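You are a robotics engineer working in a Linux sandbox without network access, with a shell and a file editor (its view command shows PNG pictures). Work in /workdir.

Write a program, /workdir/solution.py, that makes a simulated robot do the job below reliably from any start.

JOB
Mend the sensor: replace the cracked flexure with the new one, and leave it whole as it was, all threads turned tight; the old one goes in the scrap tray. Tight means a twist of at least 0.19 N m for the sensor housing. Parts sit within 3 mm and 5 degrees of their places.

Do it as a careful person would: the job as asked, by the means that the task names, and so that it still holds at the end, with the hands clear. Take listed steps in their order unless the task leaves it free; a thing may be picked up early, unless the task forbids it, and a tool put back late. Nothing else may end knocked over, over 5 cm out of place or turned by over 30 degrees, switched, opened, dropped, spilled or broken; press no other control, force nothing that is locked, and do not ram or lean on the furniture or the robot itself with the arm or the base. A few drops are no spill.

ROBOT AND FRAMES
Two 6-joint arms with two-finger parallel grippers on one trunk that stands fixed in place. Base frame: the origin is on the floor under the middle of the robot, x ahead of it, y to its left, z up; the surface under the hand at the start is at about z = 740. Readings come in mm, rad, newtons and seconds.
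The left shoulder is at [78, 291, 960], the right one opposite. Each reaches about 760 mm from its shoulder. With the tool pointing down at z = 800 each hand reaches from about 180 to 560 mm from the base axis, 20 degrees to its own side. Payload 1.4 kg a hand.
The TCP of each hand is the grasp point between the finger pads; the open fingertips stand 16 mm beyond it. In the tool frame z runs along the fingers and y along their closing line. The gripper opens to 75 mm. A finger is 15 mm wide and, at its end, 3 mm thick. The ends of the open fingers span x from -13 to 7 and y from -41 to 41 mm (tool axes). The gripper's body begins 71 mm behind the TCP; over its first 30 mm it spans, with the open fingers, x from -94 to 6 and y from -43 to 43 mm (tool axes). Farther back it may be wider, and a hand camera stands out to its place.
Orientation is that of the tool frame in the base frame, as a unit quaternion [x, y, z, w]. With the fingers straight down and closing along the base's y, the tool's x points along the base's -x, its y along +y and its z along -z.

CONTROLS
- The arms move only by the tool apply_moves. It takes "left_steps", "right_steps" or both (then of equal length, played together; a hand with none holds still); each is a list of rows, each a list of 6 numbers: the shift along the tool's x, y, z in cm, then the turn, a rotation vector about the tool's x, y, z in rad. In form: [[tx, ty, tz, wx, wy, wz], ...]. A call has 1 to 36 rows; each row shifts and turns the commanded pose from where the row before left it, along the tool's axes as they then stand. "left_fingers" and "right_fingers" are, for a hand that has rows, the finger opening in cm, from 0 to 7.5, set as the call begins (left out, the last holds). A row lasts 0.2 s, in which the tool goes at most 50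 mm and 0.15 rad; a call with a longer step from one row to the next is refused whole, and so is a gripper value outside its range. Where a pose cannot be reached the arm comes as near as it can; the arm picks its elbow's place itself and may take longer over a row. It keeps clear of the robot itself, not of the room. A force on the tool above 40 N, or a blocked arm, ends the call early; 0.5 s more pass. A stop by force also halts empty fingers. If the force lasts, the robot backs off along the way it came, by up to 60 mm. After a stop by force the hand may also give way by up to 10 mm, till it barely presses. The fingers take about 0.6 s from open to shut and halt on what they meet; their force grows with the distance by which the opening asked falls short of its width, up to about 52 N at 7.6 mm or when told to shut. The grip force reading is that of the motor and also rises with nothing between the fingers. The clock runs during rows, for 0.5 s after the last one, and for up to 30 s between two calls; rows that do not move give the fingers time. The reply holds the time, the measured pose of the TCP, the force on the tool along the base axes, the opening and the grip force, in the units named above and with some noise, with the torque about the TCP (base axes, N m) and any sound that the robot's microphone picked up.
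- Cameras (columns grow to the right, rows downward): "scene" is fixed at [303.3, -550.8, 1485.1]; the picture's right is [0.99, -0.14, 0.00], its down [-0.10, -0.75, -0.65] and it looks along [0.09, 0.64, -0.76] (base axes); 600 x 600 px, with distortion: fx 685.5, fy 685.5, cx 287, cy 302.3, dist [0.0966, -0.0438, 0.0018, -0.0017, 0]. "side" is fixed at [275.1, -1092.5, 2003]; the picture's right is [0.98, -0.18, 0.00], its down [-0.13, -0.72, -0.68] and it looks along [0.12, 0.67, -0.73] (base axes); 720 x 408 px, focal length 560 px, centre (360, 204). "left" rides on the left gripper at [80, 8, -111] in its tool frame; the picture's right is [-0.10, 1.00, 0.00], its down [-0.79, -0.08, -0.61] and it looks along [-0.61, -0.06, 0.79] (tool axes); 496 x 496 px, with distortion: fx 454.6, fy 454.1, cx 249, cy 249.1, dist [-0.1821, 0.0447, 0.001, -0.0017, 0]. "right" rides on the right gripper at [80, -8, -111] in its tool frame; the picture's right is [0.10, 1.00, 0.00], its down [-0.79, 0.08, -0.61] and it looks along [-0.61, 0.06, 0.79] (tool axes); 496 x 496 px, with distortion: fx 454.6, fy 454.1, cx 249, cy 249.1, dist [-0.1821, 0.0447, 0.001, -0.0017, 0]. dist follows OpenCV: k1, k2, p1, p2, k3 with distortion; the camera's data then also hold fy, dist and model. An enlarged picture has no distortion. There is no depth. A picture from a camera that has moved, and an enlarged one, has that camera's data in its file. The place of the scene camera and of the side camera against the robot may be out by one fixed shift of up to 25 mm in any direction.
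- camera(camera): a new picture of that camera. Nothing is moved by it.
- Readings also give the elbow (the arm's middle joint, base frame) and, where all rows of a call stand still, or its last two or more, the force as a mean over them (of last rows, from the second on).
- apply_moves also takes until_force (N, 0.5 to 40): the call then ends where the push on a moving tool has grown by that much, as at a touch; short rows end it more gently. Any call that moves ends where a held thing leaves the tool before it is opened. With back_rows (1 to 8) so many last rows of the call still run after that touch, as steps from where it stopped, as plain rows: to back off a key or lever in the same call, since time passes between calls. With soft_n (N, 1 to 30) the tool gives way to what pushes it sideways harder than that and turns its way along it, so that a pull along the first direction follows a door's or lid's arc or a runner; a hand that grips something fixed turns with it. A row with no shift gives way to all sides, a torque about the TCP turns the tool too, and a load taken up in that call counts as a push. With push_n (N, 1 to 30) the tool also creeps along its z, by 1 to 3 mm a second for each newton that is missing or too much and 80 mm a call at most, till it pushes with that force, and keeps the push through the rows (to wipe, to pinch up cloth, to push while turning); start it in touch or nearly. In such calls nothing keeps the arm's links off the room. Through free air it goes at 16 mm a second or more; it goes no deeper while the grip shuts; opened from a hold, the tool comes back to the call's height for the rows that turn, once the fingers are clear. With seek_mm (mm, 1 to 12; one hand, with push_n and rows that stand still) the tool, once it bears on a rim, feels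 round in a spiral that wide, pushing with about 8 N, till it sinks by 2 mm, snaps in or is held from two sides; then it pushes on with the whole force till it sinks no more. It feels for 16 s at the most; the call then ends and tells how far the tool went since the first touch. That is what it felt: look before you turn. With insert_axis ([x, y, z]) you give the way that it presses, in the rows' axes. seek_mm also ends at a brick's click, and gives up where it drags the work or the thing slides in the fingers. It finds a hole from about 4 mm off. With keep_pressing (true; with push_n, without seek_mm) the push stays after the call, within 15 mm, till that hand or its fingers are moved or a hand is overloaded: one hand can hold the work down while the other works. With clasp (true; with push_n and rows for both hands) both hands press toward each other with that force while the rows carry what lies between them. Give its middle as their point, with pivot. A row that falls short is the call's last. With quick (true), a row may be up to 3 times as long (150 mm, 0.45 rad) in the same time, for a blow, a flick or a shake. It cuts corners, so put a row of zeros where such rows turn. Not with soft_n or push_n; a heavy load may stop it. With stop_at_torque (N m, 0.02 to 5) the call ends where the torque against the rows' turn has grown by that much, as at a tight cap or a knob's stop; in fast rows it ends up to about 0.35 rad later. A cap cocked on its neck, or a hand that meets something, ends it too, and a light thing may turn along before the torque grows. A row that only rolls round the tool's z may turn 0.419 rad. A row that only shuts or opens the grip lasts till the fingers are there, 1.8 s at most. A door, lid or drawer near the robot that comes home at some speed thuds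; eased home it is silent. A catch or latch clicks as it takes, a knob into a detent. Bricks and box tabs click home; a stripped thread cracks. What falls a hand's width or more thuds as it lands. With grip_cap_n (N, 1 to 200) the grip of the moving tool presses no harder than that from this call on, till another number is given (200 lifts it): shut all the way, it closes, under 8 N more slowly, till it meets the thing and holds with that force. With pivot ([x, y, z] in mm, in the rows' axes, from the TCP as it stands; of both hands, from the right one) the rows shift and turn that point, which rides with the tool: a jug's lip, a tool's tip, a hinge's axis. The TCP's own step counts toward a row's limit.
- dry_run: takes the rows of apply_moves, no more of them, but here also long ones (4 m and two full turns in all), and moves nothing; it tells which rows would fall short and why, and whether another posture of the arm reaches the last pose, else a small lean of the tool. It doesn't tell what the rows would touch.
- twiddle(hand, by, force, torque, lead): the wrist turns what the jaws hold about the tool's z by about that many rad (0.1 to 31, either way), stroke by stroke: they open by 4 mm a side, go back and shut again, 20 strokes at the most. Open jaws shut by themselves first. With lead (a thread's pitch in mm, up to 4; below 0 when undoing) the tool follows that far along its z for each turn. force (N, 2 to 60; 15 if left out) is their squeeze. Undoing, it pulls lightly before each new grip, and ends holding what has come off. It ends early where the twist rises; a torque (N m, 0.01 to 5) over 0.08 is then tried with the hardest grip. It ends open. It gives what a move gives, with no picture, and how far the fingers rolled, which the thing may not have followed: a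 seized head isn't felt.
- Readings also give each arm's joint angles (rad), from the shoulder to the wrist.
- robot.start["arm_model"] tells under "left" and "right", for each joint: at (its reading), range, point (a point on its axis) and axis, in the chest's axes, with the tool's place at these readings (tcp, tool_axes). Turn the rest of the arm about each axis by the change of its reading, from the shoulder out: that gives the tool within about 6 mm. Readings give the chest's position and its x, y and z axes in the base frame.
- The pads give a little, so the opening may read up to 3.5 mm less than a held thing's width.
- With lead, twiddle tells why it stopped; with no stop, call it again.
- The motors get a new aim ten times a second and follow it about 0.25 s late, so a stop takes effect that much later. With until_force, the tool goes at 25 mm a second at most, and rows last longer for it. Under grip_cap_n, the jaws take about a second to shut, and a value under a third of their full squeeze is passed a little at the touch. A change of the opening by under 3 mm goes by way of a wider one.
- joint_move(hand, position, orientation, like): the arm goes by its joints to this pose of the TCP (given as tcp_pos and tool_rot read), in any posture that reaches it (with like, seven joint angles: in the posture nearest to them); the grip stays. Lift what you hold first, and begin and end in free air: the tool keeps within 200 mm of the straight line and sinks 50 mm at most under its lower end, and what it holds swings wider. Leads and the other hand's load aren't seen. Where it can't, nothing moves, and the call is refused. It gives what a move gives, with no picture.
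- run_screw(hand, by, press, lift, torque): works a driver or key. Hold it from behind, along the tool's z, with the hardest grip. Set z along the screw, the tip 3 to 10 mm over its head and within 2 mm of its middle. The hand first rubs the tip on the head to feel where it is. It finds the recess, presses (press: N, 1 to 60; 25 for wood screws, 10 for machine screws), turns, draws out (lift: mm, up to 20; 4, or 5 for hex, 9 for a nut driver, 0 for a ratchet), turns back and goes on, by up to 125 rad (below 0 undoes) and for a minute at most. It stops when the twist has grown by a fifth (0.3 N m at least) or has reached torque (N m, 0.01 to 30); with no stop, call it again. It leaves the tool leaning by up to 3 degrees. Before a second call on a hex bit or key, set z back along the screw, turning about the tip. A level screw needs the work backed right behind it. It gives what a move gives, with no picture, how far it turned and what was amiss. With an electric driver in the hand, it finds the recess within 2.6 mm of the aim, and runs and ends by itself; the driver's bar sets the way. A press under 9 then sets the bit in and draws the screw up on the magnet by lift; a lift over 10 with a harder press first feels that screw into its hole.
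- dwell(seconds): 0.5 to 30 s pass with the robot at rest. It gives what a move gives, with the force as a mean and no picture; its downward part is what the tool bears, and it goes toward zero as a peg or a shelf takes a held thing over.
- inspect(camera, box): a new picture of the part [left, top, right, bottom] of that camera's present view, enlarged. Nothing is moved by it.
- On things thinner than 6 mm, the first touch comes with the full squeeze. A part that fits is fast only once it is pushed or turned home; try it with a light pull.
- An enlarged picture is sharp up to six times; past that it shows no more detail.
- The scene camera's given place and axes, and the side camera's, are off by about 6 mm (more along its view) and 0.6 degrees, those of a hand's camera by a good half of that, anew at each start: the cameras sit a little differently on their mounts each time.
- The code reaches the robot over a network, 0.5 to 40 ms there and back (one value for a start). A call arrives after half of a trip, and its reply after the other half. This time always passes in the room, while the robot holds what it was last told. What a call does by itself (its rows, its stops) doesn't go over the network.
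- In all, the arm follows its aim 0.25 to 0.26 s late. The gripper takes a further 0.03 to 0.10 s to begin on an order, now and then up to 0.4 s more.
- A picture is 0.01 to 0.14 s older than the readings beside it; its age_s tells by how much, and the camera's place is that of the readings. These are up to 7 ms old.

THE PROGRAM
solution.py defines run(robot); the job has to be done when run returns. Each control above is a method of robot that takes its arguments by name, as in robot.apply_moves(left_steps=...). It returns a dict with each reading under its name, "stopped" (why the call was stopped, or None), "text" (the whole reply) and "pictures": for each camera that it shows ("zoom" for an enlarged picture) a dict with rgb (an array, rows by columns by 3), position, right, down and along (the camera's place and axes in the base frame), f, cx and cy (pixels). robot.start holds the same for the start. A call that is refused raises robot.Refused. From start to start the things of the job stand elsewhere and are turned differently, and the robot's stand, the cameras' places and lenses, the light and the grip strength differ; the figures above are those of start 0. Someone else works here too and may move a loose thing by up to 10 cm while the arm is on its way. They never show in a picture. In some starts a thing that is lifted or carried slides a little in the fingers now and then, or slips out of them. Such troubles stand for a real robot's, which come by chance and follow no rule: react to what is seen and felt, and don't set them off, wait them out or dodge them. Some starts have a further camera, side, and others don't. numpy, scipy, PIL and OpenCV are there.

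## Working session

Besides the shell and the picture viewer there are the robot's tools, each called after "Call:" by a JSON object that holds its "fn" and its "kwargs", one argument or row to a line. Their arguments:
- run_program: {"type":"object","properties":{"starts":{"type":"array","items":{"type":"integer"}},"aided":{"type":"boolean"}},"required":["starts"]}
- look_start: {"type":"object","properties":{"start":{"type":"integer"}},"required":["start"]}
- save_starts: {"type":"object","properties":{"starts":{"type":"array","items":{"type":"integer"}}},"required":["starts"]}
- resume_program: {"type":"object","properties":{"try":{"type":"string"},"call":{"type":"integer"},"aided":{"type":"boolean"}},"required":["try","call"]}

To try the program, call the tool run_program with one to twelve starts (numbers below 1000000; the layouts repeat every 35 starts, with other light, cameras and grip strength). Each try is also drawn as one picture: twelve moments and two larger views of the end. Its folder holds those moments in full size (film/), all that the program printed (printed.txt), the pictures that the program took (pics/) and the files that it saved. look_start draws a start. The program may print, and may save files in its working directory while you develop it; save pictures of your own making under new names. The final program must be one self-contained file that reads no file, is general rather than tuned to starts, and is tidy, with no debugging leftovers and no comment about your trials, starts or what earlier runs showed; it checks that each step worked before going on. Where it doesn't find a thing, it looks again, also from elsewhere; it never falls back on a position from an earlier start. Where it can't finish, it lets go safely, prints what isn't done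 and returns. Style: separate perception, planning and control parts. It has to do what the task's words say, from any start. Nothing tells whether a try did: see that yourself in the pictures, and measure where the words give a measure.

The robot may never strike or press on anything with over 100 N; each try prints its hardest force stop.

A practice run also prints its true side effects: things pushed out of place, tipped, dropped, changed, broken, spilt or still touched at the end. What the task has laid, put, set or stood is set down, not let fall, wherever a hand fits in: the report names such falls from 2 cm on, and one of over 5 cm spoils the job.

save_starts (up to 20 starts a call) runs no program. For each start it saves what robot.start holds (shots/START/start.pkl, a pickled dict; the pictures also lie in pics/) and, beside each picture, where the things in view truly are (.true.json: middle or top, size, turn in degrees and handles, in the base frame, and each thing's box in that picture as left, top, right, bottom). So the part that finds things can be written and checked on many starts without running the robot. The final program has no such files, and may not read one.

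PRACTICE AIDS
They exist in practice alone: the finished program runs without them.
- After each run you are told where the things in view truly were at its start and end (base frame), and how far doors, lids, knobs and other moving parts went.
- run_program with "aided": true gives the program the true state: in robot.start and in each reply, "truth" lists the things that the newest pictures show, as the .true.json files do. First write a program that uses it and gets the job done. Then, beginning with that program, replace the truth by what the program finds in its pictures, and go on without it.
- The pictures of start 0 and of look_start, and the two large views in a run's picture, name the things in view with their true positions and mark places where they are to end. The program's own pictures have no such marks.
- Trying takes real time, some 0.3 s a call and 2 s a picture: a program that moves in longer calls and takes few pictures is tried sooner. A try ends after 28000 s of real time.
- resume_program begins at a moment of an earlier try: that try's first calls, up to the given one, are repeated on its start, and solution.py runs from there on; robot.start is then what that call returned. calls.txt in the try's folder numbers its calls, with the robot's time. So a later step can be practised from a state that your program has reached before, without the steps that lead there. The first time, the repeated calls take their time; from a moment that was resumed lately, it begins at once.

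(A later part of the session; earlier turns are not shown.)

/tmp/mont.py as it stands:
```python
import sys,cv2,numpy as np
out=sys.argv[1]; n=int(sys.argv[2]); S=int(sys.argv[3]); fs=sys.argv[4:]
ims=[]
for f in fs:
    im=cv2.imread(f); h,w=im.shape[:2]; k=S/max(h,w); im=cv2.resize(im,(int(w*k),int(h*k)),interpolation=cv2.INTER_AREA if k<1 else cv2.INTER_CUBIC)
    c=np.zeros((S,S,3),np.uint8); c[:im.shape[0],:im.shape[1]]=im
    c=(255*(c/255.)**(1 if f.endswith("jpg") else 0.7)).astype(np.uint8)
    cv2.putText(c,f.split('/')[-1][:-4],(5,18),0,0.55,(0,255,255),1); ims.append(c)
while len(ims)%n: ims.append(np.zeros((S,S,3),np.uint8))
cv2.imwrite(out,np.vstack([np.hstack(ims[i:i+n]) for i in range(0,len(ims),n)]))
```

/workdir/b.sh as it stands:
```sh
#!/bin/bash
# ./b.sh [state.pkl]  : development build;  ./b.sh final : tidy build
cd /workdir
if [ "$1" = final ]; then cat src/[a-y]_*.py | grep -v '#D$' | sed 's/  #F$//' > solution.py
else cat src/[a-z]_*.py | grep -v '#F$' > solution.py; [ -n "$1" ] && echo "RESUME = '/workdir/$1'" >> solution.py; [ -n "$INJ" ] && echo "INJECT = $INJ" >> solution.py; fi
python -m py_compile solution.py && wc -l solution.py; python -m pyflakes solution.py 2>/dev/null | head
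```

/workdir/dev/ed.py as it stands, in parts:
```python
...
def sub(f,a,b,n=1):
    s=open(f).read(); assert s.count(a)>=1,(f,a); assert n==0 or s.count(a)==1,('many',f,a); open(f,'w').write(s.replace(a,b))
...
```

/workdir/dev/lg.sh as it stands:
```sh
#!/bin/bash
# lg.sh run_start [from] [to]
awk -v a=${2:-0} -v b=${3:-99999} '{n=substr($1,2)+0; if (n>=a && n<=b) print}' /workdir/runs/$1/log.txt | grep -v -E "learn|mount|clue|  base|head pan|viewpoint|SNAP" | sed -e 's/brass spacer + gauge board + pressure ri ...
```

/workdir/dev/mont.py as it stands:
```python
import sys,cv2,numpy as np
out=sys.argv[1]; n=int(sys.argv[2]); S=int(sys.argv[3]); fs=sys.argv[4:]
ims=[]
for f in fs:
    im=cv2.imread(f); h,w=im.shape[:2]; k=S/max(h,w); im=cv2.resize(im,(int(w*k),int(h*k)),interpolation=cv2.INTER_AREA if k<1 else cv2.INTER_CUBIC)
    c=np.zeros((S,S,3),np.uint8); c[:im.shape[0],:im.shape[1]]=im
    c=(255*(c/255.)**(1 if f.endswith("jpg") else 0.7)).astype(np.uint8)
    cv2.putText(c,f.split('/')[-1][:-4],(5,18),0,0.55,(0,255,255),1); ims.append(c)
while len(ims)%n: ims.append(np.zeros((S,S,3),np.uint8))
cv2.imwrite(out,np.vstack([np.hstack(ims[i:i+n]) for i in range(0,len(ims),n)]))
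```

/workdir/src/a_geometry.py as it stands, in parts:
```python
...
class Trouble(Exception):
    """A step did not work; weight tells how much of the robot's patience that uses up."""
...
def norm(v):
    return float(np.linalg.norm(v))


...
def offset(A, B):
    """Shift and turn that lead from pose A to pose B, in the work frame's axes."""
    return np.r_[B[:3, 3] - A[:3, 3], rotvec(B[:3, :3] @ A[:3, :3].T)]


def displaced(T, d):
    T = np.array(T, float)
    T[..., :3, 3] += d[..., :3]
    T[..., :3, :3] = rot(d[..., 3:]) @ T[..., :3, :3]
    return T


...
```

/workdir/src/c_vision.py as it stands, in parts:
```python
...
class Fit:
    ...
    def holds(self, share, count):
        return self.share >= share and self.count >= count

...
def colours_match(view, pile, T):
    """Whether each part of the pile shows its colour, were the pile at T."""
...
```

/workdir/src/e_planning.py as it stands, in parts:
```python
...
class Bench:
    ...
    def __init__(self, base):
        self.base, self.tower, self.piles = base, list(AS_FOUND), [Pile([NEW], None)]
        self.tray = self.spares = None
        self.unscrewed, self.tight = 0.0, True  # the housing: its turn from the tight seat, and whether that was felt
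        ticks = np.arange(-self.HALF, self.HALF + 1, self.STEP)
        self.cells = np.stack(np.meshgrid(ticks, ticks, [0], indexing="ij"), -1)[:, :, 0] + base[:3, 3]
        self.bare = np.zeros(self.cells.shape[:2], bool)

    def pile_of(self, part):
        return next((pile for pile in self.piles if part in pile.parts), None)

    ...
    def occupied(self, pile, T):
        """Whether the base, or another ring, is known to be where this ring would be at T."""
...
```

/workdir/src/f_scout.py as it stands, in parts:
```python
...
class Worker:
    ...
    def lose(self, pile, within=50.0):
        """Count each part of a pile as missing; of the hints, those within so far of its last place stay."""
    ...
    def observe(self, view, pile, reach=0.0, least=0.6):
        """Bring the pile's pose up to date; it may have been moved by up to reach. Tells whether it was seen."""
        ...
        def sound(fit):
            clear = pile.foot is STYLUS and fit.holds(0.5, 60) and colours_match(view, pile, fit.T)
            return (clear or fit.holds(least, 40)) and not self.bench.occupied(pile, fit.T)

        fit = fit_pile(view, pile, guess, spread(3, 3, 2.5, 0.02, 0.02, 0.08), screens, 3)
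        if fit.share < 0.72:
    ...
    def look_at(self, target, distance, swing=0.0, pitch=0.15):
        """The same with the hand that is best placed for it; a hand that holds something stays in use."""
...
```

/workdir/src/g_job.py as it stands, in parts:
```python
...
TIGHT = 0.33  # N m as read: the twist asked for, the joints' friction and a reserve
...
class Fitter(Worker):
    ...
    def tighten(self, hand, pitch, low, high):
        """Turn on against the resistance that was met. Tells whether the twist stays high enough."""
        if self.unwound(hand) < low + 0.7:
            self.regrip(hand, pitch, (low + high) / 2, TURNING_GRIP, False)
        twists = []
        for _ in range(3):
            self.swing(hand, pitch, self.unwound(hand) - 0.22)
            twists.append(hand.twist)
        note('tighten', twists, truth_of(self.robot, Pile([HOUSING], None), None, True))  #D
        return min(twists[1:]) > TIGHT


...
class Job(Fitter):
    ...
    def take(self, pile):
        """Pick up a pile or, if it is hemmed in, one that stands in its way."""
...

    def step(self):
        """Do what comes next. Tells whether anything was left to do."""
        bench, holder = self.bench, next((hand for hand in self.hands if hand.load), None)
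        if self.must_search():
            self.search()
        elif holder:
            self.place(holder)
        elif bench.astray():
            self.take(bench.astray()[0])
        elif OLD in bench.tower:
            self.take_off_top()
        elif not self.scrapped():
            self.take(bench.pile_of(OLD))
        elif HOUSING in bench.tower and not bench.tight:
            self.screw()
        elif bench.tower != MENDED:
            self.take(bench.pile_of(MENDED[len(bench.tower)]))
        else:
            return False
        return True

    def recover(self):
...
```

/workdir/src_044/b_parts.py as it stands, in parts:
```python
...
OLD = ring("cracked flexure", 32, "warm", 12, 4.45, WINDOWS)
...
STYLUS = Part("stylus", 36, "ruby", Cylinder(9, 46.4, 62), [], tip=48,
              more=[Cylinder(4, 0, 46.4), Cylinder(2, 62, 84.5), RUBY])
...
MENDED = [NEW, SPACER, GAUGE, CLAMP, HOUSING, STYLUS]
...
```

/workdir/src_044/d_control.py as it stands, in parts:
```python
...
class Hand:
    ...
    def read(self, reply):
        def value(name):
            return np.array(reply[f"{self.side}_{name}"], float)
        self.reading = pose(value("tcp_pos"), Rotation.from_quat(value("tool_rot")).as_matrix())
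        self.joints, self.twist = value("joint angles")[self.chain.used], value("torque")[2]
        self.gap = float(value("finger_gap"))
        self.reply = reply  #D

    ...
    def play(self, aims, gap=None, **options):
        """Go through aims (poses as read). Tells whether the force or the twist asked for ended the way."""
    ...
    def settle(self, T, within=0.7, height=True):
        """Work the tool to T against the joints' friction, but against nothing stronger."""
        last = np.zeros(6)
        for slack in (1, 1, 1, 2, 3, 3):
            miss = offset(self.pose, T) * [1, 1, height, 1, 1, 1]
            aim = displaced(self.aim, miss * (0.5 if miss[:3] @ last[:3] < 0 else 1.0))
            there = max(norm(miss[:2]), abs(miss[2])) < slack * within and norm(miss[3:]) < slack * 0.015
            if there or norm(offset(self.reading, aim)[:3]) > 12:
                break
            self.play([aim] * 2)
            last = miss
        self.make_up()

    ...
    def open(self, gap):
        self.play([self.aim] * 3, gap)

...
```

View /tmp/m.png

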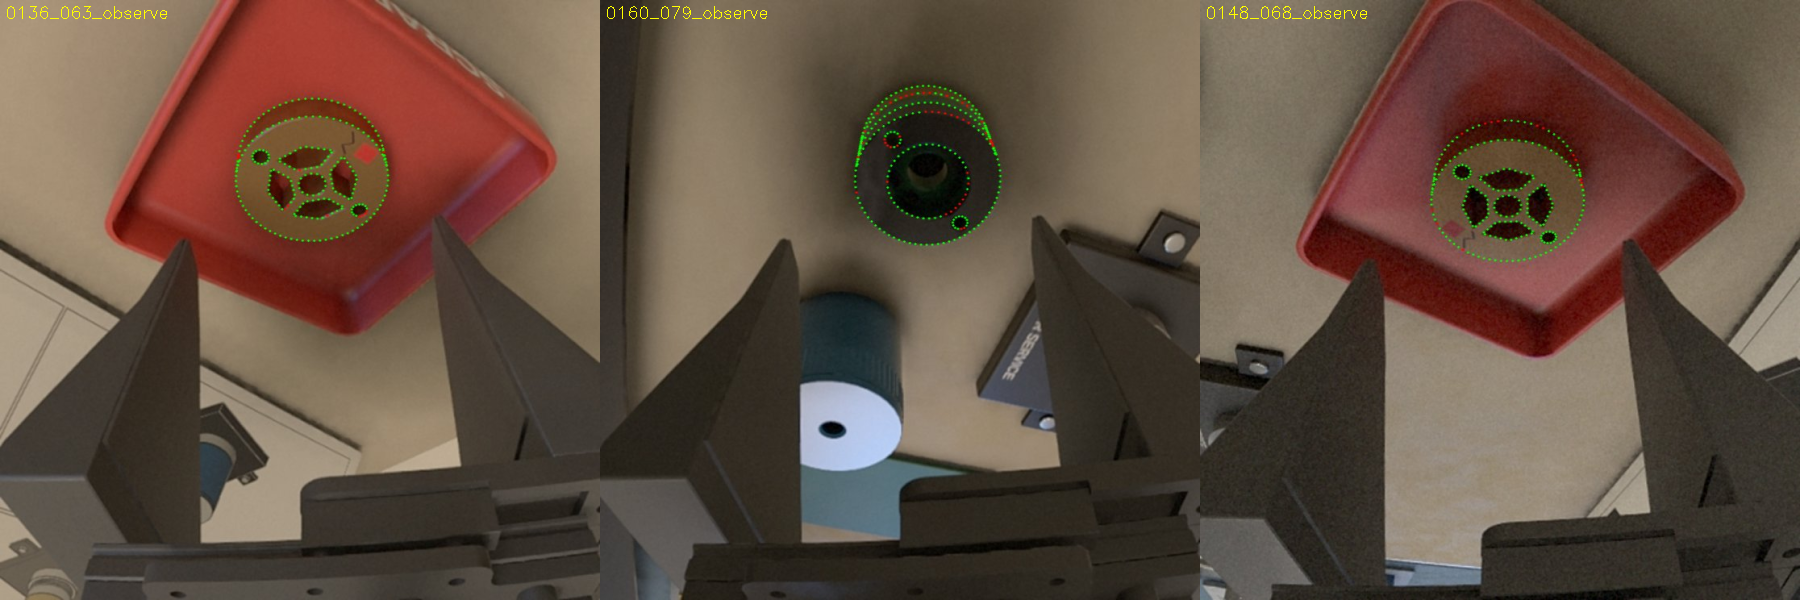

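```bash
cd /workdir; cat dev/ed.py; python - <<'EOF'
exec(open('dev/ed.py').read())
sub(D, '''            miss = offset(self.pose, T) * [1, 1, height, 1, 1, 1]
            aim = displaced(self.aim, miss * (0.5 if miss[:3] @ last[:3] < 0 else 1.0))
            there = max(norm(miss[:2]), abs(miss[2])) < slack * within and norm(miss[3:]) < slack * 0.015
            if there or norm(offset(self.reading, aim)[:3]) > 12:
                break
            self.play([aim] * 2)
            last = miss
''', '''            miss = offset(self.pose, T) * [1, 1, height, 1, 1, 1]
            there = max(norm(miss[:2]), abs(miss[2])) < slack * within and norm(miss[3:]) < slack * 0.015
            if there or norm(offset(self.reading, self.aim)[:3]) > 12:
                break
            share = min(0.5 if miss[:3] @ last[:3] < 0 else 1.0, 6 / max(norm(miss[:3]), 6))
            self.play([displaced(self.aim, miss * share)] * 2)
            last = miss
''')
sub(F, '''            clear = pile.foot is STYLUS and fit.holds(0.5, 60) and colours_match(view, pile, fit.T)
            return (clear or fit.holds(least, 40)) and not self.bench.occupied(pile, fit.T)
''', '''            clear = pile.foot is STYLUS and fit.holds(0.5, 60) and colours_match(view, pile, fit.T)
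            shaded = len(pile.parts) > 1 and fit.holds(0.5, 150) and norm(offset(guess, fit.T)[:3]) < 3
            return (clear or shaded or fit.holds(least, 40)) and not self.bench.occupied(pile, fit.T)
''')
sub(G, '''    def step(self):
''', '''    def review(self):
        """See that the cracked flexure still lies in the tray."""
        pile, self.bench.reviewed = self.bench.pile_of(OLD), True
        views = (self.look_at(pile.T[:3, 3], 250, swing) for swing in (0.0, 0.7, -0.7))
        if not any(view and self.observe(view, pile) for view in views):
            self.bench.tray = None
            self.lose(pile)
            raise Trouble(f"the {pile.name} is no longer seen in the tray")

    def step(self):
''')
sub(G, '''            self.take(bench.pile_of(MENDED[len(bench.tower)]))
        else:
''', '''            self.take(bench.pile_of(MENDED[len(bench.tower)]))
        elif not bench.reviewed:
            self.review()
        else:
''')
sub(E, '''        self.tray = self.spares = None
''', '''        self.tray, self.spares, self.reviewed = None, None, False
''')
sub(G, '''        return min(twists[1:]) > TIGHT
''', '''        print(f"The housing resists with {min(twists[1:]):.2f} N m.")
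        return min(twists[1:]) > TIGHT
''')
EOF
./b.sh; dev/lg.sh 044_start148 | grep -B6 -A3 "not seen in the fingers" | head -30; ls runs/044_start148/dbg | grep -i miss; dev/lg.sh 044_start147 170 260 | grep -E "lowered|hold|TROUB" | head -24
```

```text
A,B,C,D,E,F,G,Z=['/workdir/src/'+n+'.py' for n in ('a_geometry','b_parts','c_vision','d_control','e_planning','f_scout','g_job','z_debug')]
def sub(f,a,b,n=1):
    s=open(f).read(); assert s.count(a)>=1,(f,a); assert n==0 or s.count(a)==1,('many',f,a); open(f,'w').write(s.replace(a,b))
def between(f,a,b,new):
    s=open(f).read(); i=s.index(a); j=s.index(b,i+1); open(f,'w').write(s[:i]+new+s[j:])
2581 solution.py
[128] at grasp [-0.34 0.25 -0.21 0.05 0.27 -0.03]
[131] hold STACK 0.79 153 [-0.4 -0.1 -1.88 -0.14 0.57 -0.88]
[131] === STEP ['OLD'] [('NEW', ([338.7, -43.4, 740. ])), ('stylus', ([ 451.2, -200.4, 746.2])), ('housing', ([374.9, 83.6, 739.7]))] ['STACK', None]
[131] site STACK 100.00 None
[131] site STACK 2.16 ('table', ([287.44, 40.4 , 740. ]), (0.17453292519943295))
[134] hold STACK 0.50 103 [ 0.52 -1.14 1.5 2.86 -0.97 1.22]
[134] !!! TROUBLE the STACK is not seen in the fingers 
[137] hold STACK 0.50 104 [ 0.52 -1.22 1.52 3.17 -0.94 1.29]
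[137] site STACK 3.68 ('table', ([387.44, 280.4 , 740. ]), (0.6981317007977318))
[141] lowered 3.36 [-4.3 1.73 3.36 0.1 0.33 -0.01]
0134_054_holdmiss.jpg
0137_056_holdmiss.jpg
[181] hold STACK 0.83 153 [ 0.98 0.06 -0.26 -0.31 -0.59 -0.38]
[184] hold STACK 0.80 149 [ 0.27 0.82 -1.12 -1.37 -4.44 -1.96]
[186] hold STACK 0.85 157 [ 0.09 0.07 -0.05 -0.03 0.03 -0.47]
[191] lowered 10.56 [ 1.27 1.64 10.56 0.6 -0.97 0.05]
[194] hold STACK 0.84 150 [ 0.37 0.01 -1.02 -0.21 -0.38 0.47]
[198] lowered 11.60 [ 1.2 1.62 11.6 0.54 -0.28 0.03]
[201] hold STACK 0.85 150 [ 0.01 0.12 -0.03 0.43 0.14 0.53]
[205] lowered 11.52 [ 0.81 2.25 11.52 0.67 -0.09 0.1 ]
[208] hold STACK 0.89 158 [ 0.39 -0.04 -0.3 0.01 0.37 -1.15]
[212] lowered 27.10 [ 0.56 0.41 27.1 0.03 -0.34 0.31]
[215] hold STACK 0.82 150 [-0.13 0.01 -0.03 -0.36 -0.93 -0.04]
[221] lowered 11.53 [ 1.75 0.12 11.53 -0.11 -0.7 0.15]
[224] hold STACK 0.82 151 [ 0.06 0.19 -0.02 0.02 0.07 1.43]
[228] lowered 11.86 [ 1.54 3.19 11.86 1.29 -0.4 0.02]
[229] !!! TROUBLE the STACK does not go down into its place 
[232] hold STACK 0.85 157 [-0.31 0.03 -0.08 -0.17 -0.68 0.22]
[235] hold STACK 0.87 162 [-0.25 -0.03 0.23 -0. -0.25 -0.37]
[237] hold STACK 0.89 162 [ 0.14 0.13 -0.15 -0.13 0.19 -0.12]
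[241] lowered 11.29 [ 1.84 1.73 11.29 0.8 -0.94 -0.17]
[244] hold STACK 0.89 164 [ 0.03 -0.16 -0.21 0.05 -0.17 -0.15]
[248] lowered 27.52 [-0.82 -0.48 27.52 -0.11 -0.04 -0.07]
[251] hold STACK 0.87 160 [ 0.06 0.02 -0.13 0.03 -0.36 0.33]
[255] lowered 11.70 [ 0.15 1.38 11.7 0.39 -0.05 -0.27]
[258] hold STACK 0.92 166 [-0.27 0.04 0.05 -0.07 -0.53 -0.16]
```

```bash
cd /workdir; ls runs/044_start148/dbg | sed -n 50,60p; python dev/mont.py /tmp/m.png 3 600 runs/044_start148/dbg/0131_*held.jpg runs/044_start148/dbg/0134_054_holdmiss.jpg runs/044_start147/dbg/0201_*held.jpg; dev/lg.sh 044_start148 137 200 | grep -v "at grasp" | head -40
```

```text
0124_050_base.jpg
0126_051_base.jpg
0131_052_held.jpg
0131_053_base.jpg
0134_054_holdmiss.jpg
0135_055_recover.jpg
0137_056_holdmiss.jpg
0144_057_lost.jpg
0147_058_nobase.jpg
0147_059_clue.jpg
0147_060_clue.jpg
[137] hold STACK 0.50 104 [ 0.52 -1.22 1.52 3.17 -0.94 1.29]
[137] site STACK 3.68 ('table', ([387.44, 280.4 , 740. ]), (0.6981317007977318))
[141] lowered 3.36 [-4.3 1.73 3.36 0.1 0.33 -0.01]
[144] === STEP ['OLD'] [('NEW', ([338.7, -43.4, 740. ])), ('stylus', ([ 451.2, -200.4, 746.2])), ('housing', ([374.9, 83.6, 739.7])), ('C', None), ('G', None), ('S', None)] [None, None]
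[150] observe C 0.86 166 [ 1.44 -2.49 -1.82 -1.29 -1.2 -0.69] 
[150] === STEP ['OLD'] [('NEW', ([338.7, -43.4, 740. ])), ('stylus', ([ 451.2, -200.4, 746.2])), ('housing', ([374.9, 83.6, 739.7])), ('C', ([374.3, 281.1, 751.5])), ('G', None), ('S', None)] [None, None]
[150] grasp C 100.00 None None
[150] grasp C 4.56 left 11.46
[153] observe C 0.91 174 [-0.01 0.21 -0.32 0.69 -0.15 -1.23] 
[155] observe C 0.88 168 [ 0.07 2.04 -0.29 -0.04 -0.02 0.32] 
[157] observe C 0.95 181 [-0.05 -0.26 0.32 0.1 -0.41 -0.15] 
[160] hold C 0.91 149 [ 0.14 -0.05 -0.56 -0.04 -0.04 -0.42]
[160] === STEP ['OLD'] [('NEW', ([338.7, -43.4, 740. ])), ('stylus', ([ 451.2, -200.4, 746.2])), ('housing', ([374.9, 83.6, 739.7])), ('G', None), ('S', None)] ['C', None]
[160] site C 100.00 None
[160] site C 2.79 ('table', ([322.44, 195.4 , 740. ]), (0.5235987755982988))
[163] hold C 0.92 150 [ 0.02 -0. -0.09 -0.29 0.08 -0.18]
[165] lowered -0.08 [-0.51 0.27 -0.08 0.01 -0.1 0.33]
[168] observe C 0.93 177 [-0.09 -1.05 0.68 0.64 -0.02 -0.59] 
[168] === STEP ['OLD'] [('NEW', ([338.7, -43.4, 740. ])), ('stylus', ([ 451.2, -200.4, 746.2])), ('housing', ([374.9, 83.6, 739.7])), ('G', None), ('S', None), ('C', ([321.9, 194.6, 740.6]))] [None, None]
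[174] observe G 0.83 176 [ 0.23 -1.3 0.5 -0.43 -0.33 -0.39] 
[180] observe S 0.90 142 [-1.24 1.74 1.3 -0.1 -0.09 -1.38] 
[180] === STEP ['OLD'] [('NEW', ([338.7, -43.4, 740. ])), ('stylus', ([ 451.2, -200.4, 746.2])), ('housing', ([374.9, 83.6, 739.7])), ('G', ([378.7, 278.7, 737.8])), ('S', ([364.6, -9.6, 747.8])), ('C', ([321.9
[180] grasp S 100.00 None None
[180] grasp S 3.24 left 11.46
[183] observe S 0.93 157 [ 0.12 -0.64 0.01 -0.08 0.88 -0.14] 
[185] observe S 0.92 154 [-0.13 0.25 -0.25 0.3 -0.03 -0.18] 
[187] observe S 0.93 154 [-0.39 -0.25 0.17 -0.03 -0.37 -0.19] 
[193] hold S 0.80 132 [-0.66 -0.13 1.03 0.83 0.35 0.61]
[193] === STEP ['OLD'] [('NEW', ([338.7, -43.4, 740. ])), ('stylus', ([ 451.2, -200.4, 746.2])), ('housing', ([374.9, 83.6, 739.7])), ('G', ([378.7, 278.7, 737.8])), ('C', ([321.9, 194.6, 740.6]))] ['S', None]
[193] site S 100.00 None
[193] site S 2.88 ('table', ([282.44, 40.4 , 740. ]), (4.537856055185257))
[196] hold S 0.84 139 [-0.32 -0.15 0.34 0.88 -0.56 0.47]
[198] lowered 0.02 [ 0.55 -2.19 0.02 -0.24 -0.06 -0.64]
```

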